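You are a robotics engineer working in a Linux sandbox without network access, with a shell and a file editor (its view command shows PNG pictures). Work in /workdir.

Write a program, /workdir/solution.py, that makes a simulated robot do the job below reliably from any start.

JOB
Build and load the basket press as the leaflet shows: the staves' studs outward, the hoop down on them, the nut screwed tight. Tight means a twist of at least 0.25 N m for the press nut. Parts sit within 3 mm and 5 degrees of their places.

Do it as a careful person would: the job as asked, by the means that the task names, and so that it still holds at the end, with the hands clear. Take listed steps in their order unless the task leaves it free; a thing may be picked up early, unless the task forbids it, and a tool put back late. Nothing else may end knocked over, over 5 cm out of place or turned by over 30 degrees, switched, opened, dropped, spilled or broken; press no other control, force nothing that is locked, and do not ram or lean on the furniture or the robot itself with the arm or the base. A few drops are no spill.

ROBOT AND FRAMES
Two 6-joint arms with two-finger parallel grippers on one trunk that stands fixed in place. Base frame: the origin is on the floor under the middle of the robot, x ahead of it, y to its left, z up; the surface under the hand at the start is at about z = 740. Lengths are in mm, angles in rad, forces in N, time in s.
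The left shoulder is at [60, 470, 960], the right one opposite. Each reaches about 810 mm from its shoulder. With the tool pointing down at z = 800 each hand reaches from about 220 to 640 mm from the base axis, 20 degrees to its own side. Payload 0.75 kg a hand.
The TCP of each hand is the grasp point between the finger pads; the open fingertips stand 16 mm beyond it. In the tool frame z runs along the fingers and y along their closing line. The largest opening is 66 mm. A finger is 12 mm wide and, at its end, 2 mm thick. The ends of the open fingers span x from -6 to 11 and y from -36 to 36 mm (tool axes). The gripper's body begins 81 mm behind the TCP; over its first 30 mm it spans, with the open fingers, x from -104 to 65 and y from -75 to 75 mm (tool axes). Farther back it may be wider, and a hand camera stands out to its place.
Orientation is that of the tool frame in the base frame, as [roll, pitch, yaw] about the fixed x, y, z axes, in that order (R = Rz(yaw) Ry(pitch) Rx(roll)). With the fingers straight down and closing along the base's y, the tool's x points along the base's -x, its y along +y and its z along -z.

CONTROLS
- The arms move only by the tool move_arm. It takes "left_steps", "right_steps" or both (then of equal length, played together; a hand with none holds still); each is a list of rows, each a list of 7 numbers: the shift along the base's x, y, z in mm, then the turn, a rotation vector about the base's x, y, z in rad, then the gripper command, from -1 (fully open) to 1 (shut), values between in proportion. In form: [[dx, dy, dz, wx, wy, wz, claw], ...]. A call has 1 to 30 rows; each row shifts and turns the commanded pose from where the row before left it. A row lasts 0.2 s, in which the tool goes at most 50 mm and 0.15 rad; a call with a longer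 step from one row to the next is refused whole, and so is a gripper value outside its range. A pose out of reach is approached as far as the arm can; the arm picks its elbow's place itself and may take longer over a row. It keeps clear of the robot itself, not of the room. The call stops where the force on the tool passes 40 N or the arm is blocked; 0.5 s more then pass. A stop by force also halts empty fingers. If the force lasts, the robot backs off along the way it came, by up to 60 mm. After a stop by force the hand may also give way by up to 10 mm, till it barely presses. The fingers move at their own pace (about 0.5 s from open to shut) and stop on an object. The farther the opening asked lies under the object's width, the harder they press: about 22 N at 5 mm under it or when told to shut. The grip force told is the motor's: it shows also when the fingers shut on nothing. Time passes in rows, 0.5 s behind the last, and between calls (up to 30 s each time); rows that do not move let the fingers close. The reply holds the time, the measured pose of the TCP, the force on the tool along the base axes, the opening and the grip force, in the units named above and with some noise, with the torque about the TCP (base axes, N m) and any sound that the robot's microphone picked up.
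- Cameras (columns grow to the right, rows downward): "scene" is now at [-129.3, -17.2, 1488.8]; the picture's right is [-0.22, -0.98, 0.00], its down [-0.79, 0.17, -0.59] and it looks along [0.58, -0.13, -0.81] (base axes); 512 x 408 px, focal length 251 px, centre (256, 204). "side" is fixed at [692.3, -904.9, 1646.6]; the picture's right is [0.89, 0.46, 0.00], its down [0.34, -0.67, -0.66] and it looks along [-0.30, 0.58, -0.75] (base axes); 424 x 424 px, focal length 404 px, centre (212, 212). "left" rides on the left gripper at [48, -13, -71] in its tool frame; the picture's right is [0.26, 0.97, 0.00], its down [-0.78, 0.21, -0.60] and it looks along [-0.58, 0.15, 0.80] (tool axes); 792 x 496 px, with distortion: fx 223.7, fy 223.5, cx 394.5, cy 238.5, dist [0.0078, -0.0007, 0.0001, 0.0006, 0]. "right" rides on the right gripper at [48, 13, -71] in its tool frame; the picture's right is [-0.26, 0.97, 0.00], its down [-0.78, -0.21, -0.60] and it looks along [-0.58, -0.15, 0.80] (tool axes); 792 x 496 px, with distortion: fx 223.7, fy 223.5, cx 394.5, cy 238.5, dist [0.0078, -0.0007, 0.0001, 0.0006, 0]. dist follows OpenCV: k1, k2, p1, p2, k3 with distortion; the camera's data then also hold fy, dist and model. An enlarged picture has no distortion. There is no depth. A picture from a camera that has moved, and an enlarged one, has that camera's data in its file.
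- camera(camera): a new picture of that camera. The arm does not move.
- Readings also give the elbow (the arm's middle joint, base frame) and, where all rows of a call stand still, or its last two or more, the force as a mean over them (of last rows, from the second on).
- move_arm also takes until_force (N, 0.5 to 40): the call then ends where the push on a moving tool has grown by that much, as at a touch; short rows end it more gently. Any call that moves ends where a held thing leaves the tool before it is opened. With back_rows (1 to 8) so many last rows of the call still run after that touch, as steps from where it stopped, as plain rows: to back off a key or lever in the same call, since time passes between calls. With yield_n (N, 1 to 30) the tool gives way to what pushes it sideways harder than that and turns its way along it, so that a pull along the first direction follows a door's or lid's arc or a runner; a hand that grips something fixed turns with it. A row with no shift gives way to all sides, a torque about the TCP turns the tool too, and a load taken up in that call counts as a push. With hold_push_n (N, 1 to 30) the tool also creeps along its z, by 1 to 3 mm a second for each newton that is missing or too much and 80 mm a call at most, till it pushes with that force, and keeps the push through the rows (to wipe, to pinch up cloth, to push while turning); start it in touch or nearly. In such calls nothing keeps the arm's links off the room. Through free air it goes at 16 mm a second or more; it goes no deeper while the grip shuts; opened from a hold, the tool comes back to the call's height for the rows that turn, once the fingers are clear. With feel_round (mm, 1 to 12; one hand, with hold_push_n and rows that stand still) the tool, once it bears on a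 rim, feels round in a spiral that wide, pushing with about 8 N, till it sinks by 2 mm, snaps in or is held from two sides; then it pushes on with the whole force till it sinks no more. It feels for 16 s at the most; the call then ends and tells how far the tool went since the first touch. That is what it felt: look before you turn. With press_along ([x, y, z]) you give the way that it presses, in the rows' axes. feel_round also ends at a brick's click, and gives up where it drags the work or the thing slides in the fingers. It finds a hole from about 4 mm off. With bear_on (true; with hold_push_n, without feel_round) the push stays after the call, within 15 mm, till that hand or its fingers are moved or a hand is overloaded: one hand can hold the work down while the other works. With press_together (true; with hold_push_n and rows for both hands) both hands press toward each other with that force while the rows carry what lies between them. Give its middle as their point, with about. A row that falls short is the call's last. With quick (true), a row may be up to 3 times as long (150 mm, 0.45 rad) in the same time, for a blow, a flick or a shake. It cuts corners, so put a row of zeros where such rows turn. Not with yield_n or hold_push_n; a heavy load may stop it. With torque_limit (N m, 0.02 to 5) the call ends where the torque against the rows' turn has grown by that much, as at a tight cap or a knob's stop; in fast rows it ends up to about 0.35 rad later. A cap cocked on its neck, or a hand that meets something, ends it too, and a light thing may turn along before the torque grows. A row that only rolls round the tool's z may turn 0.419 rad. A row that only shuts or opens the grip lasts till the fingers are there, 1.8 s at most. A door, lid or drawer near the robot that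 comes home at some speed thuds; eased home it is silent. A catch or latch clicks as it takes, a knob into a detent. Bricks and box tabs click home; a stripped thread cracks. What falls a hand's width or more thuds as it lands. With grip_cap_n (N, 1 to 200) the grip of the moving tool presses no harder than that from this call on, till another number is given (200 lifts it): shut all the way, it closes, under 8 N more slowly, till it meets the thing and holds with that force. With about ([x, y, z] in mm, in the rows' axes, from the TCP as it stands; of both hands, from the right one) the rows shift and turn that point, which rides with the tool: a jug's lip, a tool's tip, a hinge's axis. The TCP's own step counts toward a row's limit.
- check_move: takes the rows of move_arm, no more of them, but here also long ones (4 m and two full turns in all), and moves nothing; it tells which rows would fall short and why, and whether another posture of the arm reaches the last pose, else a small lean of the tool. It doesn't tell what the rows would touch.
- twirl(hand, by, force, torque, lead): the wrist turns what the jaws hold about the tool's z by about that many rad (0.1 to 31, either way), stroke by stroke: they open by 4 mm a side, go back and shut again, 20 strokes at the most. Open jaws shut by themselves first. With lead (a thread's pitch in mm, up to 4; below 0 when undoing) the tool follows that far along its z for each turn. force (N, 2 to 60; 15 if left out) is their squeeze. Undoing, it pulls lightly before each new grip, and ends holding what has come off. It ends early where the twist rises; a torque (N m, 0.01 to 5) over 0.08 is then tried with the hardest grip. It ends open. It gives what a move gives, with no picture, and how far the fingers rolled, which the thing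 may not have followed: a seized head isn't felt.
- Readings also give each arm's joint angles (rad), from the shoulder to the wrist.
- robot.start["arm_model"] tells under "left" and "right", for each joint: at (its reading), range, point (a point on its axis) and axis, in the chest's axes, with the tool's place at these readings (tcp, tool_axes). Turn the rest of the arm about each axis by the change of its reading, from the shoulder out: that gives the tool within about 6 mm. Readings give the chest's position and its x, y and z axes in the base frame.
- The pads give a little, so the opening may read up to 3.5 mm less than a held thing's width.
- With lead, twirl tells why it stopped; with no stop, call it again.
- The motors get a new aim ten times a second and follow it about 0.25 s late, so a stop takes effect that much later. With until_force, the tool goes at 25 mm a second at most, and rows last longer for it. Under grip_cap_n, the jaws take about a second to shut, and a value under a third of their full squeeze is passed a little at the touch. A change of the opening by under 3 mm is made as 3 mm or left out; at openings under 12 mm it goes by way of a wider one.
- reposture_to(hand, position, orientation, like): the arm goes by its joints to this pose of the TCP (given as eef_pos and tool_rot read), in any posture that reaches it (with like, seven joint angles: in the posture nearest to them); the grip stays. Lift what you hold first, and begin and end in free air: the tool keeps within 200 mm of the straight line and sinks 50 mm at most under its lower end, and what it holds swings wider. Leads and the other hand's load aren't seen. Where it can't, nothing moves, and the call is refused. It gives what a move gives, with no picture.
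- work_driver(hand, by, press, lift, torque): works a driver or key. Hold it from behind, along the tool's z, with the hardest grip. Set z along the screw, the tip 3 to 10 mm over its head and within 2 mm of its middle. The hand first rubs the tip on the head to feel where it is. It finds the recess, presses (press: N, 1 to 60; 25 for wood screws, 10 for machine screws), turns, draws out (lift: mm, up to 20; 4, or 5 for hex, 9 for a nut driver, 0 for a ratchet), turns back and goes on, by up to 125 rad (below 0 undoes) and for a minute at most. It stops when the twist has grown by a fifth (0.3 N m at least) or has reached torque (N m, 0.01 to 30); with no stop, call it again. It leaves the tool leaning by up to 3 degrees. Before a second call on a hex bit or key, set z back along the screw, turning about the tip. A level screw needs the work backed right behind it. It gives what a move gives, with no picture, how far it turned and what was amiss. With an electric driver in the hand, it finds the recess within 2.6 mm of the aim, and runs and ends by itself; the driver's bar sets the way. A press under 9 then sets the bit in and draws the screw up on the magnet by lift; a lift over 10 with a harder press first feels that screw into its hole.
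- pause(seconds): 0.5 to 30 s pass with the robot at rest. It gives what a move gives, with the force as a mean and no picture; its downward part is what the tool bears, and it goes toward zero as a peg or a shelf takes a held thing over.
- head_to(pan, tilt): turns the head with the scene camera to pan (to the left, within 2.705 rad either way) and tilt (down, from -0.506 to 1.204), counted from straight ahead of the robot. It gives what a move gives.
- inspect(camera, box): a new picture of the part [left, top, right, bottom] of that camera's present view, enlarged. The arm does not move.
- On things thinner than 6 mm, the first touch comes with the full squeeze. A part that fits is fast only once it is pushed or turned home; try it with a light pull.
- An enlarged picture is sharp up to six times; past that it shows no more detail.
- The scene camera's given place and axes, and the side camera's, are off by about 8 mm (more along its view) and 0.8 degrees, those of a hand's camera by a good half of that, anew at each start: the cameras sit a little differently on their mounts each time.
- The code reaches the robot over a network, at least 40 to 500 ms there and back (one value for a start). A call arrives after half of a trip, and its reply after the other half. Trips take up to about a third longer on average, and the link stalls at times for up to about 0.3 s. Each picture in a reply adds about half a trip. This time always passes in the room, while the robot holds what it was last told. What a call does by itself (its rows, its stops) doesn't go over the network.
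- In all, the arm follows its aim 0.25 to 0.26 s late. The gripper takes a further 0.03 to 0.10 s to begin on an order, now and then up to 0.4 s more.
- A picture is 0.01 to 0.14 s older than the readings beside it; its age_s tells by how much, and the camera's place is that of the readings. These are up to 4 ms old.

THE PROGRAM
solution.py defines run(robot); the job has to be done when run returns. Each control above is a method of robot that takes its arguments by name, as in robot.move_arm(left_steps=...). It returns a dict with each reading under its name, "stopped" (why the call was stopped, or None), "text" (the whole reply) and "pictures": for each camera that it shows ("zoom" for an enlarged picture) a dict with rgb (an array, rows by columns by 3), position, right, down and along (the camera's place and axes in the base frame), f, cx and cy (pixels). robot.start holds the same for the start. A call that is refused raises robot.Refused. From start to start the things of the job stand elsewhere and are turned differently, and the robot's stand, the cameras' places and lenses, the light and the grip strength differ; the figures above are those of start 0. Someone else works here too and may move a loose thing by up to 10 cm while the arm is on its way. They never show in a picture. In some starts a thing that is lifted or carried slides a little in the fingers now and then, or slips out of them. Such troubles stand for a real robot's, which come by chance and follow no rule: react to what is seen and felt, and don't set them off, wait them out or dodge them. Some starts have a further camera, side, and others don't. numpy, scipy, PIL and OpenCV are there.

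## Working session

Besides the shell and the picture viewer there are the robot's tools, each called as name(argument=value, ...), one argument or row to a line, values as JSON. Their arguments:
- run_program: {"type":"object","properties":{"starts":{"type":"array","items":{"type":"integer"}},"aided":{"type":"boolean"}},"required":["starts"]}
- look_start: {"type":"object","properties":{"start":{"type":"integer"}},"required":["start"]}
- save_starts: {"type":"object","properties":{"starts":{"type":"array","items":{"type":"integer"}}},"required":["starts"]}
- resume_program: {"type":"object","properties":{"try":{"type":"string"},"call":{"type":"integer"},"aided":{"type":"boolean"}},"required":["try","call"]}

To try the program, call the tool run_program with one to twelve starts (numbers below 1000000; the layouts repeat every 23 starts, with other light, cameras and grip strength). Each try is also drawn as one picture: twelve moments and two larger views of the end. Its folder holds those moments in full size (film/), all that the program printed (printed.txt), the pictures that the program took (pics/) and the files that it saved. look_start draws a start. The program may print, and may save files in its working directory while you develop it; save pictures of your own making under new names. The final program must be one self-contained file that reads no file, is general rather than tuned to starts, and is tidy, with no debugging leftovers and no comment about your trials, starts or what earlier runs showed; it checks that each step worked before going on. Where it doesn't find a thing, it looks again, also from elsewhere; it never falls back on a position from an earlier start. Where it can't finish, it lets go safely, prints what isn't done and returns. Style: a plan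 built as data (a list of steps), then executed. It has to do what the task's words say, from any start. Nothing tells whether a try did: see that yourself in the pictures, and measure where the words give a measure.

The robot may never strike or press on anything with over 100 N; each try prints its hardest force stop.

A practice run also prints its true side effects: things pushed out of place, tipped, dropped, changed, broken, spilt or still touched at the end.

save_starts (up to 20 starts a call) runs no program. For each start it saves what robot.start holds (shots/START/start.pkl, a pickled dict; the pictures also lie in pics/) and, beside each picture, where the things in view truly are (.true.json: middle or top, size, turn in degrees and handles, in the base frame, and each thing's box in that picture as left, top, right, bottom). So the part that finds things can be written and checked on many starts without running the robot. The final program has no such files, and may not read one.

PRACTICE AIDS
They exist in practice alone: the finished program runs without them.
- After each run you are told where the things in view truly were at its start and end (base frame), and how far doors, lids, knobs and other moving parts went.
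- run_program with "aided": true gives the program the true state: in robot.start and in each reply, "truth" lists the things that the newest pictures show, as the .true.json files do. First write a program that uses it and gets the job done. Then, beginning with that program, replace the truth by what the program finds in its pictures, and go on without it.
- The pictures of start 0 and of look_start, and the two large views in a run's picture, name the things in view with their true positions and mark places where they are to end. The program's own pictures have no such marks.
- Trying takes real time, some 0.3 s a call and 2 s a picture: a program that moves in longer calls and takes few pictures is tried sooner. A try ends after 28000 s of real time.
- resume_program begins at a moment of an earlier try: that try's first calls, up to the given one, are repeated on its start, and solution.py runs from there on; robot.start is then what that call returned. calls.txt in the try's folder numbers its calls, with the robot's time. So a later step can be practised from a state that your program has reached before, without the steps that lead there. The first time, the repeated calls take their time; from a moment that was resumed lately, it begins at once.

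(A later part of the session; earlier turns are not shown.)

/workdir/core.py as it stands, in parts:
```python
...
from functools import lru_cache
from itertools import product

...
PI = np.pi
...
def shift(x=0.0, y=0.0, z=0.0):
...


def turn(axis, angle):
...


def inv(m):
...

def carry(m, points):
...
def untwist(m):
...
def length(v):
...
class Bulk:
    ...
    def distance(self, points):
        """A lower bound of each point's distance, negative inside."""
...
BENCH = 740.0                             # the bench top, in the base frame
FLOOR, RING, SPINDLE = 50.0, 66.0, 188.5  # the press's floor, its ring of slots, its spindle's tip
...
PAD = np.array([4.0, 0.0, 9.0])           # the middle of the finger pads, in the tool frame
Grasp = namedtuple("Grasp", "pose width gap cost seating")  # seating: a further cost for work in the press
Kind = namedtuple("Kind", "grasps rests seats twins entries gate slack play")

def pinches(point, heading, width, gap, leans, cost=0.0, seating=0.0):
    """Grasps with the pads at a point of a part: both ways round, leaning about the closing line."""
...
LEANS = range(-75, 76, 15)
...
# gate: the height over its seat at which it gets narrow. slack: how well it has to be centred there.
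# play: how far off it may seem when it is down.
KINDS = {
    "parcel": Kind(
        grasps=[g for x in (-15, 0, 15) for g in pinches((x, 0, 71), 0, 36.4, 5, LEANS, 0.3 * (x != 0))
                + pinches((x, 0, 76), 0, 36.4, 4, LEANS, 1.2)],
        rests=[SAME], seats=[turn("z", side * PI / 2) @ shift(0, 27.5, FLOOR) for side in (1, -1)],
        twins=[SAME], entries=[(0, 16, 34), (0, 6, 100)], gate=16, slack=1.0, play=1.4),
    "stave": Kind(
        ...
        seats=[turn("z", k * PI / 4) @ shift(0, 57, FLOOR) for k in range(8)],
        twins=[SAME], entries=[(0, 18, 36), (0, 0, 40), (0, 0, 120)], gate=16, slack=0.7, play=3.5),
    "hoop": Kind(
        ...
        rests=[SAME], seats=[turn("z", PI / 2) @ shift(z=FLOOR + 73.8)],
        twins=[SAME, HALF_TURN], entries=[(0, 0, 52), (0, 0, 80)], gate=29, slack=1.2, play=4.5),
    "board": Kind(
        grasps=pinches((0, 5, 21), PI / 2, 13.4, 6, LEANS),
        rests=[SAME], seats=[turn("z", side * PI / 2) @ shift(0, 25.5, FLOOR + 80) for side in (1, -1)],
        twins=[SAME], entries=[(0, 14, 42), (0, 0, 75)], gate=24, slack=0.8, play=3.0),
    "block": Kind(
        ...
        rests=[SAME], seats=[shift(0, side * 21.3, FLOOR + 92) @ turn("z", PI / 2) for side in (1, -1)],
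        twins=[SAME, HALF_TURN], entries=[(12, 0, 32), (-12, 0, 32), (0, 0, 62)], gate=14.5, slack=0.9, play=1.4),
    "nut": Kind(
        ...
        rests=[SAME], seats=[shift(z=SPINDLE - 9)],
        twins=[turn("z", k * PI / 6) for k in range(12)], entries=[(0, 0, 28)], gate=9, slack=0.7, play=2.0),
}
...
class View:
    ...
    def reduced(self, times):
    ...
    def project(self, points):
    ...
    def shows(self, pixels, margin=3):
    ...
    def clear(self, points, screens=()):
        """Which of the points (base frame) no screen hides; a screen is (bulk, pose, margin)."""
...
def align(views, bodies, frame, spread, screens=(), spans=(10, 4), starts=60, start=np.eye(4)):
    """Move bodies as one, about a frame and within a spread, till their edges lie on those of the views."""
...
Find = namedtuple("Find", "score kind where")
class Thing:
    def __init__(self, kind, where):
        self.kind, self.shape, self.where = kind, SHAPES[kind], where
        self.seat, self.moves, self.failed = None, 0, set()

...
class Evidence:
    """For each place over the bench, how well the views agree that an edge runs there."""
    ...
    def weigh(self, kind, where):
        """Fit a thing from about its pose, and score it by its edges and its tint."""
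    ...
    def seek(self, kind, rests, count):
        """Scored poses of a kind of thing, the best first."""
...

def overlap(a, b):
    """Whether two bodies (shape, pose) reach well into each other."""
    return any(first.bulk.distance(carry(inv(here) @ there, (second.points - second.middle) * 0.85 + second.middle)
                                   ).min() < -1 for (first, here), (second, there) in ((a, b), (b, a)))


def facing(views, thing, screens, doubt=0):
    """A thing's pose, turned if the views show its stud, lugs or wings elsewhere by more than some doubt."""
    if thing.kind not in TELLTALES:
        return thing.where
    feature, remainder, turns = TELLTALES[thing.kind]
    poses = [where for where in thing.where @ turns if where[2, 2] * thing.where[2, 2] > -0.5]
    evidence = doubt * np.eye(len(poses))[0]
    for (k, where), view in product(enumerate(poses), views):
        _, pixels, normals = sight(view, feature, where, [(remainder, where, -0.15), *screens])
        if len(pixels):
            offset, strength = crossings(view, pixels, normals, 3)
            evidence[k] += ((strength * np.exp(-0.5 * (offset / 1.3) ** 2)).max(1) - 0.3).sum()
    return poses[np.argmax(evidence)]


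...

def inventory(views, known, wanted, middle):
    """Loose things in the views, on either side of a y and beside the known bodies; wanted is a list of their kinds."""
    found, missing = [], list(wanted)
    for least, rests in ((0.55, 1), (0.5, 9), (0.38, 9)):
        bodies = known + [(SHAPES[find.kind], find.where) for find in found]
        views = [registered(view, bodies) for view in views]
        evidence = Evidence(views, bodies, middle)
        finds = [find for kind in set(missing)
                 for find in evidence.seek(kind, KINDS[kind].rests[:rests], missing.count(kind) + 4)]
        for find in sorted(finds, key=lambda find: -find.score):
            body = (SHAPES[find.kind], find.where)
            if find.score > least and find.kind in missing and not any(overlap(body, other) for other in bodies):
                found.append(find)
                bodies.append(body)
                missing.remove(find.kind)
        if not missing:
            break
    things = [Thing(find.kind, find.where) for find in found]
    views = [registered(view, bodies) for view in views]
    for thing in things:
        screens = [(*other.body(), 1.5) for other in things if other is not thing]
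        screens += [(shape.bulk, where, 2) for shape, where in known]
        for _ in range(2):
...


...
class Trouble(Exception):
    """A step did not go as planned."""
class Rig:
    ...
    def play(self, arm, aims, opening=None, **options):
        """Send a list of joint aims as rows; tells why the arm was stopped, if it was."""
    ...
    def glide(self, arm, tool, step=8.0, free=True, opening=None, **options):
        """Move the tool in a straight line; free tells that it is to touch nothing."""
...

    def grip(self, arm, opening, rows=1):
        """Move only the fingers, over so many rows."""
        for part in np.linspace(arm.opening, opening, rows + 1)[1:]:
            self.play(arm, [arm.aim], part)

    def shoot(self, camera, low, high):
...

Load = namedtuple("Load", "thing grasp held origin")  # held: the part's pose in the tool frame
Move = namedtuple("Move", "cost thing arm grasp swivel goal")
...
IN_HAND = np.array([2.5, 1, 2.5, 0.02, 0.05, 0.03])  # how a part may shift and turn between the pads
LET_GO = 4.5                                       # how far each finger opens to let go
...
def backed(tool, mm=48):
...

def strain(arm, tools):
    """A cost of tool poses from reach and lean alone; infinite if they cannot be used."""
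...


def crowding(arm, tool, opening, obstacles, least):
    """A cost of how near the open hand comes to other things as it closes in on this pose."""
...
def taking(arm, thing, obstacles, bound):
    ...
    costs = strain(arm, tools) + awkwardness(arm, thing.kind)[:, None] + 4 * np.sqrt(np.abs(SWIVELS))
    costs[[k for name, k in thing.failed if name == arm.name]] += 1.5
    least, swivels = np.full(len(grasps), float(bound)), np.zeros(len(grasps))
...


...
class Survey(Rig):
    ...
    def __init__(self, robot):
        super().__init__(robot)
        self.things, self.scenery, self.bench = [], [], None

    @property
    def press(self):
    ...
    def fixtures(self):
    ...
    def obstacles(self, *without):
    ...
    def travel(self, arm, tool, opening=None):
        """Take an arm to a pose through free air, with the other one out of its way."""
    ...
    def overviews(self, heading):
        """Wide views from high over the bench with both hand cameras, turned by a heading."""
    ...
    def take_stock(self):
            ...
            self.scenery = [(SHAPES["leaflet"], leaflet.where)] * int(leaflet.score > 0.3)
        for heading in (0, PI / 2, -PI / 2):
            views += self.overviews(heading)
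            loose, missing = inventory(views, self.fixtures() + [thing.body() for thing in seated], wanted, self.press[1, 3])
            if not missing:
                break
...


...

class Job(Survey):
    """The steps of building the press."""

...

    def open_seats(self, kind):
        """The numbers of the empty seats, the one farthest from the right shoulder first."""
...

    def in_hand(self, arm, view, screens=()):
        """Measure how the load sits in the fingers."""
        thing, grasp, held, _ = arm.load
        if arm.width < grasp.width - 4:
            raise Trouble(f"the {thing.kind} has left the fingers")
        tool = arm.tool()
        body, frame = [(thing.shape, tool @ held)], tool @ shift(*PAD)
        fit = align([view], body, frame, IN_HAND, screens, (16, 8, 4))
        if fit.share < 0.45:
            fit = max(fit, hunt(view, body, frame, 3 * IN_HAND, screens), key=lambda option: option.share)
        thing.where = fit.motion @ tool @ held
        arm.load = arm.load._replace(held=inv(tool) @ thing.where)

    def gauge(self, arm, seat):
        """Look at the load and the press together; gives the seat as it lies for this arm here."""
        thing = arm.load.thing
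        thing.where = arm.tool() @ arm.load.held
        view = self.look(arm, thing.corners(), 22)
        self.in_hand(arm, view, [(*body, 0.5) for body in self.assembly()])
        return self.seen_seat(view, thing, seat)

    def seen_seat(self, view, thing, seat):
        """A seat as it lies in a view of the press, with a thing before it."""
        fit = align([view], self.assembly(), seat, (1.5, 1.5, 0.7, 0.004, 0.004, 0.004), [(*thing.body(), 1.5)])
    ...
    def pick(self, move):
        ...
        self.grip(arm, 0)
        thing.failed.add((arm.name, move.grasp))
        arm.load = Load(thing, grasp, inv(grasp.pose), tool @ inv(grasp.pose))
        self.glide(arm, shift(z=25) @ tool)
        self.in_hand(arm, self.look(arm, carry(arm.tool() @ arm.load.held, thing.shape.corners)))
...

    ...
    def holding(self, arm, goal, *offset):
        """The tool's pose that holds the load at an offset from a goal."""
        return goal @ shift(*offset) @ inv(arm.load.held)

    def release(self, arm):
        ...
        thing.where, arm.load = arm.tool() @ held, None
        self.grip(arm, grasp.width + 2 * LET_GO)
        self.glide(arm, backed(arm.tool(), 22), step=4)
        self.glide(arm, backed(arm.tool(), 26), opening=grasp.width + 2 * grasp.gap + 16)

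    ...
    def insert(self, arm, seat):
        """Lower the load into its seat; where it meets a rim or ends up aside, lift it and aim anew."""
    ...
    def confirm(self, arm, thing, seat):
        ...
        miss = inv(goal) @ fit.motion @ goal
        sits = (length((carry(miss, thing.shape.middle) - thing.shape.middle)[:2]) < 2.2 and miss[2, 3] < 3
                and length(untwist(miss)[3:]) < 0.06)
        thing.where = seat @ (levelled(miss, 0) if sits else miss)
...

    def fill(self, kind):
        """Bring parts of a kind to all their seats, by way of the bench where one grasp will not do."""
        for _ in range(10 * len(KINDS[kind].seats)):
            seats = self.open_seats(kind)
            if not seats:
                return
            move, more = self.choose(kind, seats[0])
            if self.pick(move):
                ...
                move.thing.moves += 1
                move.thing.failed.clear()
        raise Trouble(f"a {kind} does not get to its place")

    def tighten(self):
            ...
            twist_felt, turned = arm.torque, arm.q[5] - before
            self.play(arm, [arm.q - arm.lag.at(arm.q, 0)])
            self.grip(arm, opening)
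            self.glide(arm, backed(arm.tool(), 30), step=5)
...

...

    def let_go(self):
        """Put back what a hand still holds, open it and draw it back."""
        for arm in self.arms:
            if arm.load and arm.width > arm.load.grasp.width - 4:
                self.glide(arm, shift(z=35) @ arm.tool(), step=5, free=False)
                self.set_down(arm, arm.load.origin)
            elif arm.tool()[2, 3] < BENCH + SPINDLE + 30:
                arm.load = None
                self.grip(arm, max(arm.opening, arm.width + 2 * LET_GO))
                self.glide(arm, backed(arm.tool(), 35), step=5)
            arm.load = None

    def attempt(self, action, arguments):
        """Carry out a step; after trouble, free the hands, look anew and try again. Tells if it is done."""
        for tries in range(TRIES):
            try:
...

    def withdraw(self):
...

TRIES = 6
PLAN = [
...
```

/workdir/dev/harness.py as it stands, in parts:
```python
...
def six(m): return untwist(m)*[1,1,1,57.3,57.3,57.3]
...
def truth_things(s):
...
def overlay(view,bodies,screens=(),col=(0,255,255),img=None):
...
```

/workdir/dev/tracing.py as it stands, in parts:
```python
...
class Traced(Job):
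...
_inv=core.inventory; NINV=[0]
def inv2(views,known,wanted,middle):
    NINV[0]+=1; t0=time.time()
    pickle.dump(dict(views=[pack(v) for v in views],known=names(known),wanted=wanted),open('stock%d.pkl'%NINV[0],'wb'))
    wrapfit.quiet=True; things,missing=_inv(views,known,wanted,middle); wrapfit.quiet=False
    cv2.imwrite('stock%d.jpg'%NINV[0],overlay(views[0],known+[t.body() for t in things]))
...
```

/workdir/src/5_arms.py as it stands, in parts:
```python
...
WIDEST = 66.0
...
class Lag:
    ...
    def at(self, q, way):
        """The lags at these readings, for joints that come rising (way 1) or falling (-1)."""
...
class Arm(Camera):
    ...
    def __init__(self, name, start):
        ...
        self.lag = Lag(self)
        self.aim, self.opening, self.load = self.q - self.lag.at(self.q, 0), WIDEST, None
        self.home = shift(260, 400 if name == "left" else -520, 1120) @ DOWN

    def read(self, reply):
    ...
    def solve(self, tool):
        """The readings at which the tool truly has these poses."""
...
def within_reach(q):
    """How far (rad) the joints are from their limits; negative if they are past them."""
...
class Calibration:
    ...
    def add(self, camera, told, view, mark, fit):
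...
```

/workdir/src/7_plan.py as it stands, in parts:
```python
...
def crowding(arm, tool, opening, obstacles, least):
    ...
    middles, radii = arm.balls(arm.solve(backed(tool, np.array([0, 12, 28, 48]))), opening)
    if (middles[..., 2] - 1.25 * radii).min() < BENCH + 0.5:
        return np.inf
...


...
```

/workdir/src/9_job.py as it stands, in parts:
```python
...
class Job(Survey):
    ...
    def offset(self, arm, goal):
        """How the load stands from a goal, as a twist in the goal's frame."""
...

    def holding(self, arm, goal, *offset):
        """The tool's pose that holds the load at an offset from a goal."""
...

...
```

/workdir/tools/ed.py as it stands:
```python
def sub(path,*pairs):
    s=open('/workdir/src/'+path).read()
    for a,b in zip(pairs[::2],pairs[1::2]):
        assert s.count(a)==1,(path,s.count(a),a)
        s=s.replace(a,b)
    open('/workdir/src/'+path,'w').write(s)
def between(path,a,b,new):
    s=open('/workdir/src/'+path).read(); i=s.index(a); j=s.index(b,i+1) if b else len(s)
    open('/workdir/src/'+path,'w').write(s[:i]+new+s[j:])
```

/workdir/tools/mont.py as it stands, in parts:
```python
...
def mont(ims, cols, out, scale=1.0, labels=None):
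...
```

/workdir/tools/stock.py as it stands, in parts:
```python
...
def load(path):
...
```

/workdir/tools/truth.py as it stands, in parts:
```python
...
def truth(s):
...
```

View /tmp/m.jpg

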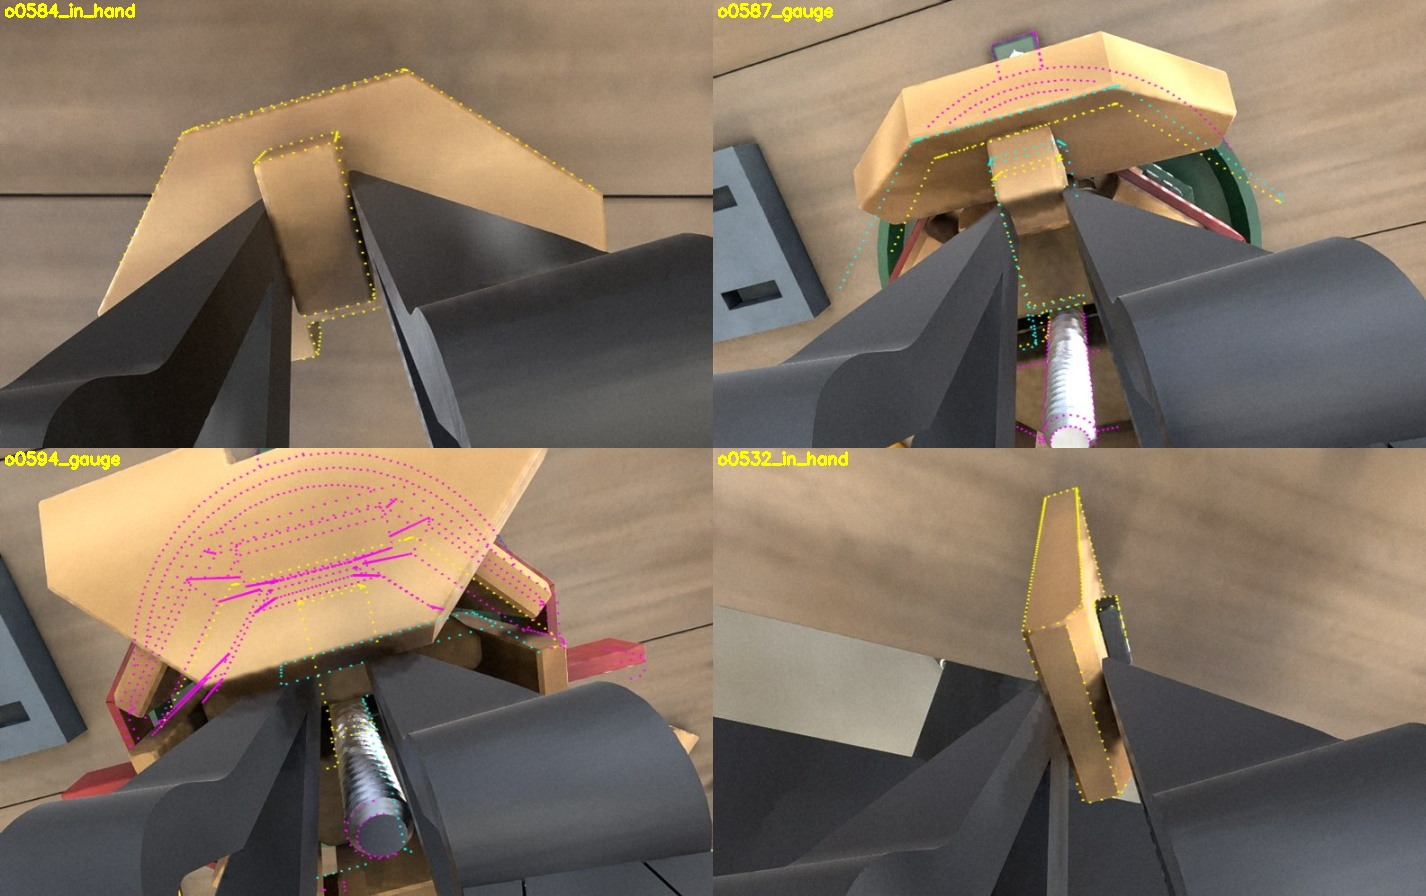

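```bash
cd /workdir && cat > tools/shares.py <<'EOF'
import sys,re,numpy as np,collections
S=collections.defaultdict(list)
for r in sys.argv[1:]:
    kind=None
    for l in open(r+'/log.txt'):
        if l.startswith('=='): kind=l.split()[2]
        m=re.match(r'\s+(\d+) (in_hand|gauge|locate|confirm) (.*)',l)
        if m:
            fits=re.findall(r'(\d\.\d+)/(\d+) \[',m[3])
            if not fits: continue
            f=fits[-1] if m[2]=='confirm' else fits[0]
            S[kind,m[2]].append((float(f[0]),int(f[1]),r[-11:]+':'+m[1]))
            if m[2]=='gauge': S[kind,'seat'].append((float(fits[-1][0]),int(fits[-1][1]),r[-11:]+':'+m[1]))
for k in sorted(S,key=str):
    v=sorted(S[k]); print(*k,len(v),'med %.2f'%np.median([x[0] for x in v]),'mincount',min(x[1] for x in v),*['%.2f/%d %s'%x for x in v[:3]])
EOF
python tools/shares.py runs/017_start24 runs/017_start28 runs/018_start2[478]; grep -n -A32 "fill block" runs/018_start24/log.txt | cut -c1-170 | sed 's/  */ /g' | grep -v "gauge"
```

```text
block confirm 2 med 0.80 mincount 92 0.78/92 018_start24:655 0.81/120 018_start24:678
block gauge 8 med 0.83 mincount 83 0.78/83 018_start24:674 0.79/85 018_start24:642 0.79/98 018_start24:672
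block in_hand 2 med 0.81 mincount 110 0.77/111 018_start24:630 0.85/110 018_start24:665
block locate 2 med 0.80 mincount 144 0.76/148 018_start24:621 0.84/144 018_start24:657
block seat 8 med 0.46 mincount 522 0.40/849 018_start24:642 0.42/819 018_start24:644 0.43/865 018_start24:651
board confirm 2 med 0.78 mincount 138 0.77/138 018_start24:618 0.79/245 018_start24:579
board gauge 17 med 0.70 mincount 34 0.14/73 018_start28:603 0.16/135 018_start28:594 0.20/151 018_start28:587
board in_hand 3 med 0.73 mincount 150 0.66/150 018_start28:584 0.73/214 018_start24:562 0.74/196 018_start24:589
board locate 3 med 0.70 mincount 184 0.70/184 018_start28:576 0.70/236 018_start24:581 0.74/239 018_start24:554
board seat 17 med 0.39 mincount 216 0.07/1054 018_start28:594 0.09/991 018_start28:596 0.18/710 018_start28:603
hoop confirm 2 med 0.80 mincount 196 0.78/196 018_start28:574 0.81/198 018_start24:552
hoop gauge 10 med 0.89 mincount 153 0.86/159 018_start28:570 0.88/158 018_start24:548 0.89/153 018_start24:546
hoop in_hand 2 med 0.87 mincount 241 0.86/241 018_start28:558 0.88/248 018_start24:533
hoop locate 8 med 0.77 mincount 227 0.76/231 017_start24:772 0.76/232 017_start24:718 0.76/233 017_start24:611
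hoop seat 10 med 0.66 mincount 760 0.57/1327 018_start28:560 0.60/902 018_start28:570 0.61/982 018_start28:566
nut confirm 1 med 0.67 mincount 238 0.67/238 018_start24:705
nut gauge 3 med 0.66 mincount 241 0.64/241 018_start24:692 0.66/246 018_start24:701 0.67/244 018_start24:699
nut in_hand 1 med 0.55 mincount 242 0.55/242 018_start24:690
nut locate 14 med 0.65 mincount 228 0.61/238 018_start24:680 0.63/231 018_start24:778 0.63/232 018_start24:798
nut seat 3 med 0.55 mincount 821 0.54/963 018_start24:692 0.55/821 018_start24:699 0.55/850 018_start24:701
parcel confirm 10 med 0.62 mincount 122 0.59/210 018_start28:178 0.60/207 017_start28:191 0.60/211 017_start28:146
parcel gauge 70 med 0.59 mincount 96 0.54/191 018_start24:149 0.54/195 017_start28:142 0.55/191 018_start24:158
parcel in_hand 22 med 0.66 mincount 123 0.56/229 018_start28:143 0.57/229 018_start28:207 0.58/230 018_start27:206
parcel locate 22 med 0.69 mincount 116 0.58/219 017_start28:166 0.58/250 018_start28:199 0.59/250 018_start27:196
parcel seat 70 med 0.80 mincount 343 0.72/343 017_start24:255 0.73/408 018_start24:237 0.73/499 018_start24:215
stave confirm 31 med 0.79 mincount 132 0.60/169 017_start24:361 0.65/173 018_start24:289 0.69/162 018_start27:423
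stave gauge 189 med 0.78 mincount 0 0.00/0 017_start28:509 0.00/0 017_start28:527 0.00/0 017_start28:535
stave in_hand 63 med 0.74 mincount 123 0.51/169 018_start24:335 0.52/133 017_start28:547 0.58/172 017_start24:405
stave locate 64 med 0.76 mincount 111 0.25/111 017_start28:553 0.50/147 018_start28:432 0.63/185 018_start24:267
stave seat 189 med 0.60 mincount 62 0.37/109 017_start28:537 0.40/62 017_start28:542 0.42/104 017_start28:511
265:## 618 fill block t=1080
266-== 618 block 0 right from [ 236. -710. 739.] to [ 375. -178. 882.] more 0 cost 1.1 w 26 pad [ 0. -21. 24.] lean 1 swivel 0.00 0.4s
267- 621 locate 0.76/148 [ 0.4 -1. -0.3 -0.1 -1. -0.2]
268- grip 628 w 24.9 F [-0.1 1. 2.9]
269- 630 in_hand 0.77/111 [ 1.5 0.4 -0.3 -0.2 0.2 -0.2]
271- off [ 6.8 -14.7 24.2 0.8 0.5 -1.7] held [ 0.2 1.3 0.5 0.6 -0.1 0.2] w 24.9 F [0.3 1.1 2.1]
273- off [-0.3 1.2 3. 0.5 1. -0.2] held [ 0.3 1.2 0.5 0.4 -0.1 0.2] w 24.9 F [ 0.8 -0.1 1.2]
275- off [-2.5 -3.3 -0.8 -3.1 2.6 0.1] held [-1.6 0. -0.3 -2.9 3.1 0.8] w 24.9 F [ 3.2 5.6 -0.6]
277- off [-2.8 -3.3 8.2 -1.3 2.6 -0.7] held [-1.2 1. 0.5 -1.2 3.6 0.2] w 24.9 F [-0.1 3.5 -4.6]
278- settle False 5 [-0. -0.7 2.6 0.4 0.2 -0.2]
280- off [-0.2 -0.4 0.6 0.7 0.5 -0.2] held [-1.4 0.8 0.1 -0.5 3.6 0.1] w 24.9 F [-0.8 -0.9 6.2]
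281- 655 confirm 0.38/1173 [-0.5 -0.2 1. -0. -0.1 -0.1] | 0.78/92 [ 0.2 -2.1 -0.2 0.3 0. -3.4]
282- sits True [ 0.2 -2.1 0. 0. 0. -3.4]
283-== 655 block 1 right from [ 255. -492. 739.] to [ 375. -221. 882.] more 0 cost 1.3 w 26 pad [ 0. -21. 24.] lean 1 swivel 0.00 0.2s
284- 657 locate 0.84/144 [ 0.5 -0. -0.5 -1.1 -0.8 -0.5]
285- grip 663 w 24.9 F [-0.7 1.1 1.9]
286- 665 in_hand 0.85/110 [-0.4 0. -1.2 -1. -0.1 -0.1]
288- off [-15.7 0.7 31.5 2. -0.6 0.1] held [ 0.8 -0.8 1.4 0.2 -0.9 0.1] w 24.9 F [-2.7 -2.4 -1.1]
290- off [ 1.1 -1.2 6.6 -0. -1.7 0.1] held [ 0.6 0.1 1.7 0.1 -2.7 -0.1] w 24.9 F [1.2 0.4 2.2]
292- off [ 0.6 -1.1 0.5 -0.4 -0.4 -0.2] held [ 0.9 -0.3 1.6 -0.1 -2.6 0.2] w 24.9 F [-1.1 -0.5 7.5]
293- 678 confirm 0.45/1133 [-0.1 -0.2 0.7 -0. -0.1 -0.2] | 0.81/120 [ 0.7 -0.4 -0.4 -0.5 -1.2 0.9]
294- sits True [ 1. -0.5 0. 0. 0. 0.9]
295-## 678 fill nut t=1167
296-== 678 nut 0 right from [231. -51. 740.] to [ 375. -199. 920.] more 0 cost 0.7 w 26 pad [ 0. 0. 16.] lean 1 swivel 0.00 0.8s
297- 680 locate 0.61/238 [-1.3 0.2 -0.1 0.2 -0.3 1.4]
```

```bash
cd /workdir && cat tools/stock.py; python - <<'EOF'
import sys; sys.path[:0]=['/workdir/dev','/workdir/tools']
from truth import truth
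import json
for s in range(23):
    for t in truth(s):
        if t['tilt']>0.5 or abs(t['foot_top_z'][0]-740)>0.6: print(s,{k:t[k] for k in ('name','centre','yaw','tilt','foot_top_z')})
EOF
grep -E "^STOCK|^FIX|^CAL" runs/018_start27/log.txt | cut -c1-200 | head
```

```text
import sys; sys.path.insert(0,'/workdir/dev')
import harness; from harness import *
def unpack(d): return View(cv2.imdecode(d['png'],1),d['f'],d['centre'],d['camera'],d['screens'])
def load(path):
    d=pickle.load(open(path,'rb')); return [unpack(v) for v in d['views']],[(SHAPES[k],w) for k,w in d['known']],d['wanted']

def odd(things,lay):
    T=truth_things(lay); o=[]
    for t in things:
        u=min(T,key=lambda u:length(u.frame()[:3,3]-t.frame()[:3,3])); e=six(inv(u.where)@t.where); sym=t.kind in('hoop','block','nut')
        if u.kind!=t.kind or length(e[:3])>12 or min(abs(e[5]),abs(abs(e[5])-180) if sym else 999)>4: o.append('%s%s~%s%s'%(t.kind,t.where[:3,3].round(),u.kind,e.round()))
    return o
if __name__=='__main__':
    for path in sys.argv[1:]:
        V,K,W=load(path); t0=time.time(); things,missing=inventory(V,K,W,K[0][1][1,3])
        print(path,len(V),missing,*odd(things,int(path.split('start')[1].split('/')[0])%23),'%.0fs'%(time.time()-t0),flush=True)
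        cv2.imwrite('/tmp/stock.jpg',overlay(V[0],K+[t.body() for t in things]))
4 {'name': 'oak stave', 'centre': [330.0, -55.0, 799.0], 'yaw': 64.0, 'tilt': 0, 'foot_top_z': [747.0, 851.0]}
6 {'name': 'oak stave', 'centre': [614.0, -174.0, 747.0], 'yaw': -108.0, 'tilt': 90, 'foot_top_z': [740.0, 755.0]}
8 {'name': 'oak stave', 'centre': [618.0, -59.0, 747.0], 'yaw': -81.0, 'tilt': 90, 'foot_top_z': [740.0, 755.0]}
FIX [('press', array([ 379., -147.,    0.])), ('rack', array([429., 135.,  90.]))]
CAL 21 median 0.20 max [0.5 0.5 0.2 0.7 0.3 0.3 0.2 0.4 0.3 0.4 0.6 0.7 0.5 1.  0.4 0.4 0.5 0.4 0.6 0.5 0.5] [ 387.25 -149.67   -0.04]
STOCK 1 9 views missing ['stave'] odd block[ 469. -655.  735.]~block[ 11.   3.  -5.  -0.  -0. 180.] 49s
STOCK 2 17 views missing ['stave'] odd 46s
STOCK 3 25 views missing ['stave'] odd 67s
STOCK 4 9 views missing ['stave'] odd 25s
STOCK 5 17 views missing ['stave'] odd 35s
STOCK 6 25 views missing ['stave'] odd 52s
STOCK 7 9 views missing ['stave'] odd 25s
STOCK 8 17 views missing ['stave'] odd 37s
```

```bash
cd /workdir && cat > /tmp/d.py <<'EOF'
import sys; sys.path[:0]=['/workdir/dev','/workdir/tools']
from stock import *
V,K,W=load('runs/018_start27/stock1.pkl')
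t=[t for t in truth_things(4) if t.where[2,3]>745][0]
d=K[0][1][:3,3]-(380,-150,740); print(d,six(inv(K[0][1])@t.where))
where=shift(*d)@t.where
E=Evidence(V,K,K[0][1][1,3])
for w in (where,shift(z=-6.5)@where):
    f=E.weigh('stave',w); print(f.score,six(inv(K[0][1])@f.where),[overlap((t.shape,f.where),b) for b in K])
for rest in (SAME,shift(z=6.5)):
  print([(round(f.score,2),f.where[:3,3].round()) for f in E.seek('stave',[rest],12)])
ims=[]
for v in V:
    p=v.project(where[:3,3]+(0,0,40))
    if v.shows(p,60):
        im=overlay(v,K+[(t.shape,where)]); x,y=p.astype(int); ims.append(im[max(0,y-150):y+150,max(0,x-150):x+150])
from mont import mont
mont(ims,4,'/tmp/m.jpg',1.2)
EOF
python /tmp/d.py
```

```text
[7.25 0.33 0.  ] [ -59.56   95.73    7.     -0.     -0.   -115.97]
0.4743669443781641 [ -50.29   94.95    5.71    0.07    0.09 -116.51] [True, False, False]
0.47063391518024533 [ -50.28   94.93    5.22    0.05    0.13 -116.54] [True, False, False]
[(np.float64(0.61), array([276., 244., 740.])), (np.float64(0.6), array([ 424., -272.,  740.])), (np.float64(0.57), array([565.,  33., 741.])), (np.float64(0.54), array([545., -91., 741.])), (np.float64(0.54), array([565., 254., 739.])), (np.float64(0.5), array([275.,  34., 740.])), (np.float64(0.49), array([ 492., -263.,  740.])), (np.float64(0.47), array([337., -55., 745.])), (np.float64(0.24), array([569., 271., 740.])), (np.float64(0.18), array([ 476., -234.,  740.])), (np.float64(0.13), array([554., 221., 738.])), (np.float64(0.13), array([572., 217., 740.]))]
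[(np.float64(0.61), array([276., 244., 742.])), (np.float64(0.6), array([ 424., -272.,  740.])), (np.float64(0.54), array([565., 254., 741.])), (np.float64(0.53), array([545., -91., 741.])), (np.float64(0.53), array([564.,  33., 743.])), (np.float64(0.48), array([274.,  34., 747.])), (np.float64(0.47), array([337., -55., 746.])), (np.float64(0.41), array([ 491., -261.,  745.])), (np.float64(0.18), array([570., 278., 744.])), (np.float64(0.14), array([554., 221., 747.])), (np.float64(0.14), array([572., 217., 747.])), (np.float64(0.1), array([240.,  34., 746.]))]
```

View /tmp/m.jpg

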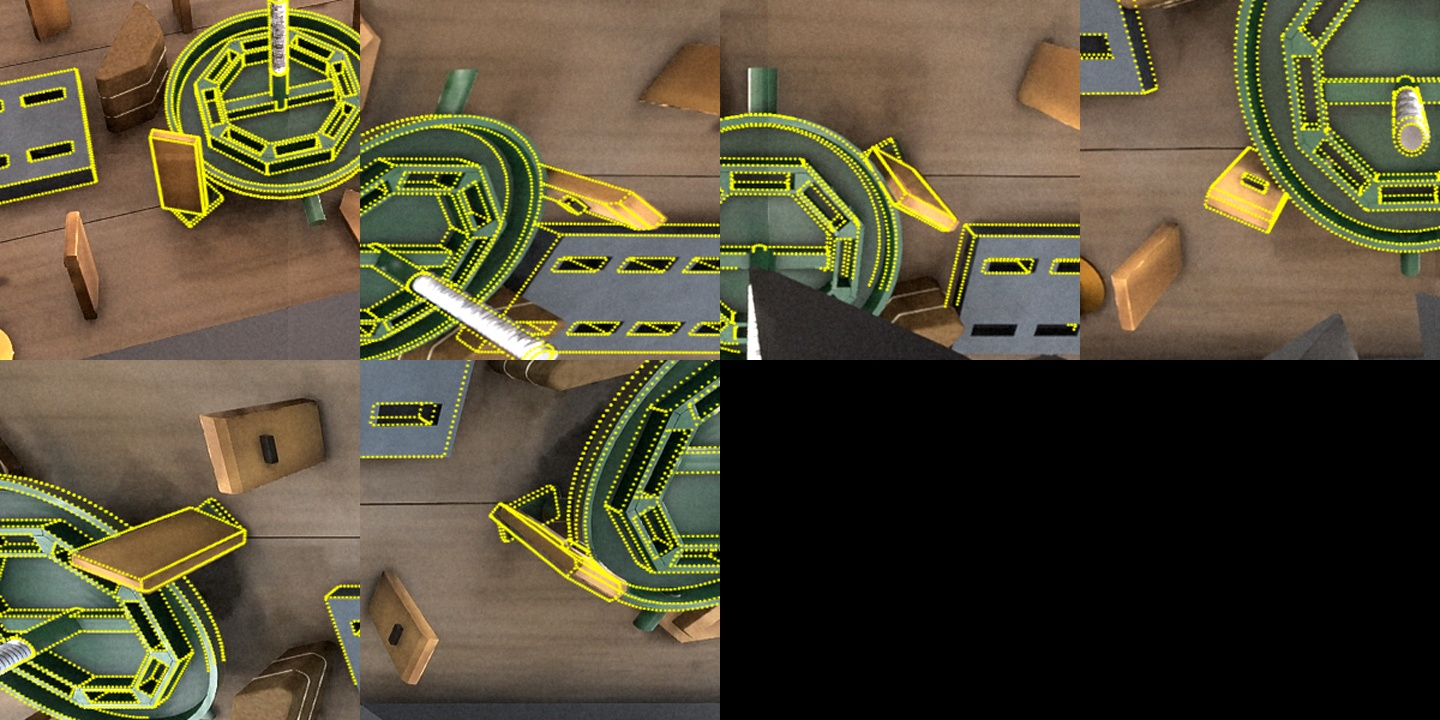

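```bash
cd /workdir && grep -h -A3 "^== [0-9]* hoop" runs/018_start2[48]/log.txt | grep grip; python - <<'EOF'
import sys; sys.path.insert(0,'tools')
from ed import *
between('4_find.py','def overlap(a, b):','def facing','''def overlap(a, b):
    """Whether two bodies (shape, pose) reach well into each other."""
    return any(first.distance(carry(inv(here) @ there, points)).min() < -depth
               for (first, here), (second, there) in ((a, b), (b, a))
               for points, depth in ((second.inside, 2), (second.points, 3.5)))


''')
sub('4_find.py','''self.seat, self.moves, self.failed = None, 0, set()''','''self.seat, self.moves = None, 0''',
'''def inventory(views, known, wanted, middle):
    """Loose things in the views, on either side of a y and beside the known bodies; wanted is a list of their kinds."""
''','''def inventory(views, known, wanted, middle, hints=()):
    """Things of the wanted kinds beside the known bodies: on the bench about a y, or at hints (kind, pose)."""
''',
'''        for find in sorted(finds, key=lambda find: -find.score):
            body =''','''        finds += [evidence.weigh(kind, where) for kind, where in hints if kind in missing and rests > 1]
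        for find in sorted(finds, key=lambda find: -find.score):
            body =''')
sub('5_arms.py','''        self.aim, self.opening, self.load = self.q - self.lag.at(self.q, 0), WIDEST, None
''','''        self.aim, self.opening = self.q - self.lag.at(self.q, 0), WIDEST
        self.load, self.tried = None, set()
''')
sub('6_rig.py','''    def grip(self, arm, opening, rows=1):
        """Move only the fingers, over so many rows."""
        for part in np.linspace(arm.opening, opening, rows + 1)[1:]:
            self.play(arm, [arm.aim], part)
''','''    def lower(self, arm, tool):
        """Go down to a pose in short stages, till the hand is there or is held up."""
        for height in [*np.arange(arm.tool()[2, 3] - tool[2, 3] - 6, 0, -6), -2]:
            stage = shift(z=height) @ tool
            if self.glide(arm, stage, step=3, free=False) or arm.tool()[2, 3] > stage[2, 3] + 4.5:
                return

    def relax(self, arm):
        """Stop pressing on what the hand touches."""
        self.play(arm, [arm.q - arm.lag.at(arm.q, 0)])

    def grip(self, arm, opening):
        self.play(arm, [arm.aim], opening)
''')
sub('7_plan.py','''Load = namedtuple("Load", "thing grasp held origin")  # held: the part's pose in the tool frame''',
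'''Load = namedtuple("Load", "thing grasp held origin")  # held: its pose in the tool frame; origin: the tool's, at first''',
'''costs[[k for name, k in thing.failed if name == arm.name]] += 1.5''','''costs[[k for kind, k in arm.tried if kind == thing.kind]] += 1.5''',
'''def strain(arm, tools):''','''def raised(arm, tool):
    """A tool pose as far over the given one as the arm reaches, up to a hand's width."""
    tools = shift(z=np.array([110, 90, 70, 50, 35, 25])) @ tool
    return tools[np.argmax(np.r_[within_reach(arm.solve(tools[:-1])) > -0.03, True])]


def strain(arm, tools):''')
sub('8_survey.py','''        self.things, self.scenery, self.bench = [], [], None
''','''        self.things, self.scenery, self.bench = [], [], None
        self.headings = cycle((0, PI / 2, -PI / 2, 0.5))
''',
'''        for heading in (0, PI / 2, -PI / 2):
            views += self.overviews(heading)
            loose, missing = inventory(views, self.fixtures() + [thing.body() for thing in seated], wanted, self.press[1, 3])
''','''        known = self.fixtures() + [thing.body() for thing in seated]
        hints = [(kind, self.press @ seat) for kind in wanted[:1] for seat in KINDS[kind].seats]
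        for _ in range(3):
            views += self.overviews(next(self.headings))
            loose, missing = inventory(views, known, wanted, self.press[1, 3], hints)
''')
sub('1_geo.py','import product','import cycle, product')
between('9_job.py','    def in_hand(','    def gauge(','''    def in_hand(self, arm, view, screens=()):
        """Measure how the load sits in the fingers; it may have slid down or swung about their closing line."""
        thing, tool = arm.load.thing, arm.tool()
        if not holds(arm):
            raise Trouble(f"the {thing.kind} has left the fingers")
        pads = tool @ shift(*PAD)

        def fitted(picture, where, *effort):
            fit = align([picture], [(thing.shape, where)], pads, IN_HAND, screens, *effort)
            return Find(fit.share * min(1, fit.count / 60), thing.kind, fit.motion @ where)

        best = fitted(view, tool @ arm.load.held, (16, 8, 4))
        if best.score < 0.55:
            small = view.reduced(3)
            finds = [fitted(small, pads @ turn("y", swing) @ inv(pads) @ shift(z=-slide) @ tool @ arm.load.held, (8, 4), 16)
                     for swing, slide in product(np.arange(-8, 9) * 0.14, (0, 7, 14))]
            finds = [fitted(view, find.where, (8, 4)) for find in sorted(finds, key=lambda find: -find.score)[:3]]
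            best = max(best._replace(score=best.score + 0.04), *finds, key=lambda find: find.score)
        if best.score < 0.45:
            raise Trouble(f"the {thing.kind} is not seen well in the fingers")
        thing.where, arm.load = best.where, arm.load._replace(held=inv(tool) @ best.where)

''')
sub('9_job.py','''class Job(Survey):''','''def holds(arm):
    """Whether the fingers are still kept apart by their load."""
    return arm.load is not None and arm.width > min(0.5 * arm.load.grasp.width, arm.load.grasp.width - 4)


class Job(Survey):''',
'''        thing.failed.add((arm.name, move.grasp))
        arm.load = Load(thing, grasp, inv(grasp.pose), tool @ inv(grasp.pose))
''','''        arm.tried.add((thing.kind, move.grasp))
        arm.load = Load(thing, grasp, inv(grasp.pose), tool)
''',
'''        """The tool's pose that holds the load at an offset from a goal."""
        return goal @ shift(*offset) @ inv(arm.load.held)
''','''        """The tool's pose that holds the load at an offset from a goal, if the hand has room at that goal."""
        tool = goal @ inv(arm.load.held)
        if (within_reach(arm.solve(tool)) < -0.06
                or np.isinf(crowding(arm, tool, arm.width, self.obstacles(arm.load.thing), -1.5))):
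            raise Trouble(f"the {arm.load.thing.kind} has shifted too far in the fingers")
        return goal @ shift(*offset) @ inv(arm.load.held)
''',
'''        self.grip(arm, grasp.width + 2 * LET_GO)
''','''        self.relax(arm)
        self.grip(arm, grasp.width + 2 * LET_GO)
''',
'''                move.thing.failed.clear()
''','''                move.arm.tried.clear()
''',
'''            self.play(arm, [arm.q - arm.lag.at(arm.q, 0)])
''','''            self.relax(arm)
''',
'''    def fill(self, kind):
        """Bring parts of a kind to all their seats, by way of the bench where one grasp will not do."""
        for _ in range(10 * len(KINDS[kind].seats)):
            seats = self.open_seats(kind)
            if not seats:
                return
''','''    def fill(self, kind, left):
        """Seat parts of a kind till so many seats are left, by way of the bench where one grasp will not do."""
        for _ in range(10):
            seats = self.open_seats(kind)
            if len(seats) <= left:
                return
''',
'''(carry(miss, thing.shape.middle) - thing.shape.middle)[:2]) < 2.2 and miss[2, 3] < 3
                and length(untwist(miss)[3:]) < 0.06)''','''(carry(miss, thing.shape.middle) - thing.shape.middle)[:2]) < KINDS[thing.kind].leeway
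                and miss[2, 3] < 3 and length(untwist(miss)[3:]) < 0.06)''')
between('9_job.py','    def let_go(self):','    def attempt(','''    def let_go(self):
        """Put what a hand still holds back where it was taken; open the hand and draw it back."""
        for arm in self.arms:
            if holds(arm):
                self.glide(arm, raised(arm, arm.tool()), step=5, free=False)
                self.travel(arm, raised(arm, arm.load.origin))
                if holds(arm):
                    self.lower(arm, arm.load.origin)
            if arm.load or arm.tool()[2, 3] < BENCH + SPINDLE + 30:
                arm.load = None
                self.relax(arm)
                self.grip(arm, max(arm.opening, arm.width + 2 * LET_GO))
                self.glide(arm, backed(arm.tool(), 35), step=5, free=False)

''')
between('9_job.py','TRIES = 6',None,'''def seating(words, kind):
    """A step for each seat of a kind of part."""
    return [(words, "fill", kind, left) for left in reversed(range(len(KINDS[kind].seats)))]


TRIES = 5
PLAN = [
    ("find the press", "find_fixtures"),
    ("calibrate the cameras and arms", "calibrate"),
    ("find the parts", "take_stock"),
    *seating("load the parcels", "parcel"),
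    *seating("stand the staves in their slots, studs outward", "stave"),
    *seating("lower the hoop onto the studs", "hoop"),
    *seating("lay in the half boards", "board"),
    *seating("lay on the blocks", "block"),
    *seating("set the nut on the spindle", "nut"),
    ("screw the nut tight", "tighten"),
]


def run(robot, job=None):
    job = job or Job(robot)
    for number, (_, action, *arguments) in enumerate(PLAN):
        if not job.attempt(action, arguments):
            print("Not done:", "; ".join(dict.fromkeys(step[0] for step in PLAN[number:])))
            break
    else:
        print("The press is built and the nut is tight.")
    job.withdraw()
''')
sub('2_parts.py','"grasps rests seats twins entries gate slack play"','"grasps rests seats twins entries gate slack play leeway"',
'# play: how far off it may seem when it is down.','# play: how far off it may seem when it is down. leeway: how far off it may be once it is let go.',
'slack=1.0, play=1.4)','slack=1.0, play=1.4, leeway=2.0)','slack=0.7, play=3.5)','slack=0.7, play=3.5, leeway=2.4)',
'slack=1.2, play=4.5)','slack=1.2, play=4.5, leeway=2.2)','slack=0.8, play=3.0)','slack=0.8, play=3.0, leeway=2.2)',
'slack=0.9, play=1.4)','slack=0.9, play=1.4,\n        leeway=1.6)','slack=0.7, play=2.0)','slack=0.7, play=2.0, leeway=2.2)',
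'grasps=pinches((0, 5, 21), PI / 2, 13.4, 6, LEANS),','grasps=[g for y in (-1.5, 5) for g in pinches((0, y, 20.5), PI / 2, 13.4, 6, LEANS, 0.7 * (y > 0))],')
EOF
sed -i 's/def inv2(views,known,wanted,middle):/def inv2(views,known,wanted,middle,hints=()):/; s/_inv(views,known,wanted,middle)/_inv(views,known,wanted,middle,hints)/' dev/tracing.py; tools/build.sh; python tools/stock.py runs/018_start27/stock1.pkl; cat tools/feasall.sh; grep -n "offset(" core.py
```

```text
      grip 531 w 5.5 F [4.4 2.  9.8]
      grip 556 w 5.4 F [ 0.4 -0.1  6.7]
runs/018_start27/stock1.pkl 9 [] 20s
cd /workdir; export OMP_NUM_THREADS=1 OPENBLAS_NUM_THREADS=1; (python3 tools/feas.py 0 1 2 3 4 5 6 7 8 9 10 11 > /tmp/f1 2>&1 & python3 tools/feas.py 12 13 14 15 16 17 18 19 20 21 22 > /tmp/f2 2>&1; wait); cat /tmp/f1 /tmp/f2
1488:    def offset(self, arm, goal):
```

```bash
cd /workdir && python - <<'EOF'
import sys; sys.path.insert(0,'tools')
from ed import *
sub('2_parts.py','(0, y, 20.5)','(0, y, 21)')
sub('7_plan.py','.min() < BENCH + 0.5:','.min() < BENCH + min(0.5, 2 * least):')
sub('9_job.py','arm.width > min(0.5 * arm.load.grasp.width, arm.load.grasp.width - 4)','arm.width > 0.4 * arm.load.grasp.width')
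between('9_job.py','    def offset(','    def holding(','')
EOF
cat >> dev/tracing.py <<'EOF'
Traced.offset=lambda s,arm,goal: untwist(inv(goal) @ arm.tool() @ arm.load.held)
EOF
tools/build.sh; cat > /tmp/ih.py <<'EOF'
import sys; sys.path[:0]=['/workdir/dev','/workdir/tools']
from tracing import *
print(open('/workdir/tools/pic.py').read())
EOF
cat tools/pic.py; ls runs/018_start28/state_05*; time tools/feasall.sh | cut -c1-250
```

```text
import sys,glob,os
def pics(run):
    calls=[l.split() for l in open(run+'/calls.txt')]; ins=[int(c[0]) for c in calls if c[3]=='inspect']
    return dict(zip(ins,sorted(glob.glob(run+'/pics/*_zoom.png'),key=lambda f:int(os.path.basename(f).split('_')[0]))))
if __name__=='__main__':
    P=pics(sys.argv[1]); print(*[P[min(P,key=lambda k:abs(k-int(a)))] for a in sys.argv[2:]])
runs/018_start28/state_0518_1020.7.pkl
runs/018_start28/state_0547_1073.8.pkl
runs/018_start28/state_0574_1120.0.pklbash: tools/feasall.sh: Permission denied

real	0m0.002s
user	0m0.002s
sys	0m0.000s
```

```bash
cd /workdir && chmod +x tools/*.sh; cat tools/feas.py; time tools/feasall.sh | cut -c1-250
```

```text
import sys,time
sys.path.insert(0,'/workdir/dev')
from harness import *
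class Fake:
    def __init__(s,d): s.start=d
def rough_press(d):
    p=d['pictures']['scene']; im=p['rgb'].astype(float)
    g=(im[...,1]>1.15*im[...,0])&(im[...,1]>1.08*im[...,2])&(im[...,1]>15)
    v,u=np.nonzero(g)
    ray=p['along']+np.outer((u+.5-p['cx'])/p['f'],p['right'])+np.outer((v+.5-p['cy'])/p['f'],p['down'])
    P=p['position']+ray*((790-p['position'][2])/ray[:,2])[:,None]
    P=P[(P[:,0]>200)&(P[:,0]<680)&(abs(P[:,1])<600)]
    c=np.median(P,0)
    for _ in range(5): c=P[np.linalg.norm(P-c,axis=1)<100].mean(0)
    return c
def desc(m):
    g=KINDS[m.thing.kind].grasps[m.grasp]; T=m.goal@g.pose; S=m.thing.where@g.pose
    return f"{m.thing.kind[:2]}{m.arm.name[0].upper()}{g.width:.0f}/{np.degrees(np.arccos(-S[2,2]*.99999)):.0f}/{np.degrees(np.arccos(-T[2,2]*.99999)):.0f}:{m.cost:.1f}"+('~%.2f'%m.swivel if m.swivel else '')
if __name__=='__main__':
  for s in map(int,sys.argv[1:]):
    d=pickle.load(open(f'/workdir/shots/{s}/start.pkl','rb')); job=Job(Fake(d)); t0=time.time()
    if not cached(job,d):
        c=rough_press(d); P=shift(c[0],c[1],BENCH)
        job.calibration.marks={'press':P,'rack':P@shift(50,280)@turn('z',PI/2)}
    job.things=truth_things(s); bench(job); job.scenery=[(SHAPES['leaflet'],shift(job.press[0,3]+275,job.press[1,3]-20,BENCH))]
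    out=[]
    for kind in('parcel','stave','hoop','board','block','nut'):
        for seat in job.open_seats(kind):
            for i in range(4):
                try: m,more=job.choose(kind,seat); direct=not more
                except Trouble as e:
                    out.append('!!'+kind); t=[t for t in job.things if t.kind==kind and t.seat is None][0]; t.seat=seat; t.where=job.press@KINDS[kind].seats[seat]; break
                if m.cost>(4 if more else 2.2) or m.swivel or (kind=='stave' and KINDS[kind].grasps[m.grasp].width>20): out.append(desc(m)+'>'*more)
                m.thing.where=m.goal
                if direct: m.thing.seat=seat; break
                m.thing.moves+=1
    print(s,job.press[:2,3].round(),round(length(job.press[:2,3]-(60,-470))),f'{time.time()-t0:.0f}s',' '.join(out),flush=True)
0 [ 384. -198.] 423 20s paR36/30/30:3.0
1 [ 368. -200.] 410 15s paR36/15/15:2.8 stR10/45/45:2.5 stR10/45/45:2.6
2 [ 413. -262.] 410 11s stL10/60/60:5.0>
3 [ 462. -240.] 463 14s stL10/60/60:5.0> stL10/60/60:5.1>
4 [ 381. -129.] 468 20s paL36/45/45:2.4 paR36/15/15:3.8 stR10/15/15:4.2~0.44
5 [432. -51.] 560 16s paL36/15/15:2.9 stL10/45/45:4.3>
6 [ 436. -154.] 491 20s paR36/15/15:2.3 stR10/30/30:4.4~-0.44 stL36/30/30:5.2> stR36/12/12:11.3>> stL36/48/42:7.5>
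7 [ 439. -103.] 527 22s stR10/45/45:2.7
8 [427. -50.] 558 19s stR36/36/36:14.9~0.67>> stR36/48/42:7.6>
9 [ 456. -144.] 512 18s paL36/45/45:3.1 stR10/15/15:2.4 stR10/30/30:4.7~0.67
10 [ 437. -153.] 492 19s stR10/52/52:3.5
11 [ 434. -155.] 489 18s stR10/15/15:2.3 stR10/30/30:4.6~-0.44 stL36/45/45:5.8>
12 [484. -42.] 602 15s stL36/60/60:10.5~0.67> hoR6/30/30:3.7~0.22
13 [ 421. -210.] 445 13s 
14 [ 438. -150.] 495 18s paL36/45/45:8.0~0.67>
15 [ 463. -208.] 481 15s stR10/52/52:7.3~0.67
16 [ 479. -150.] 527 20s stL10/52/52:3.6
17 [ 439. -242.] 443 9s stL36/15/15:5.2> nuR26/15/15:2.2
18 [ 442. -176.] 482 15s stR10/15/15:3.8~-0.44 stR10/45/45:2.7 stL36/45/45:5.6>
19 [ 436. -198.] 464 16s paR36/30/30:3.6~0.22
20 [ 427. -242.] 432 7s paR36/15/15:2.8
21 [ 425. -152.] 484 16s stL36/15/15:5.0>
22 [ 426. -162.] 479 18s stL10/45/45:5.1>
real	3m34.704s
user	6m12.935s
sys	0m3.207s
```

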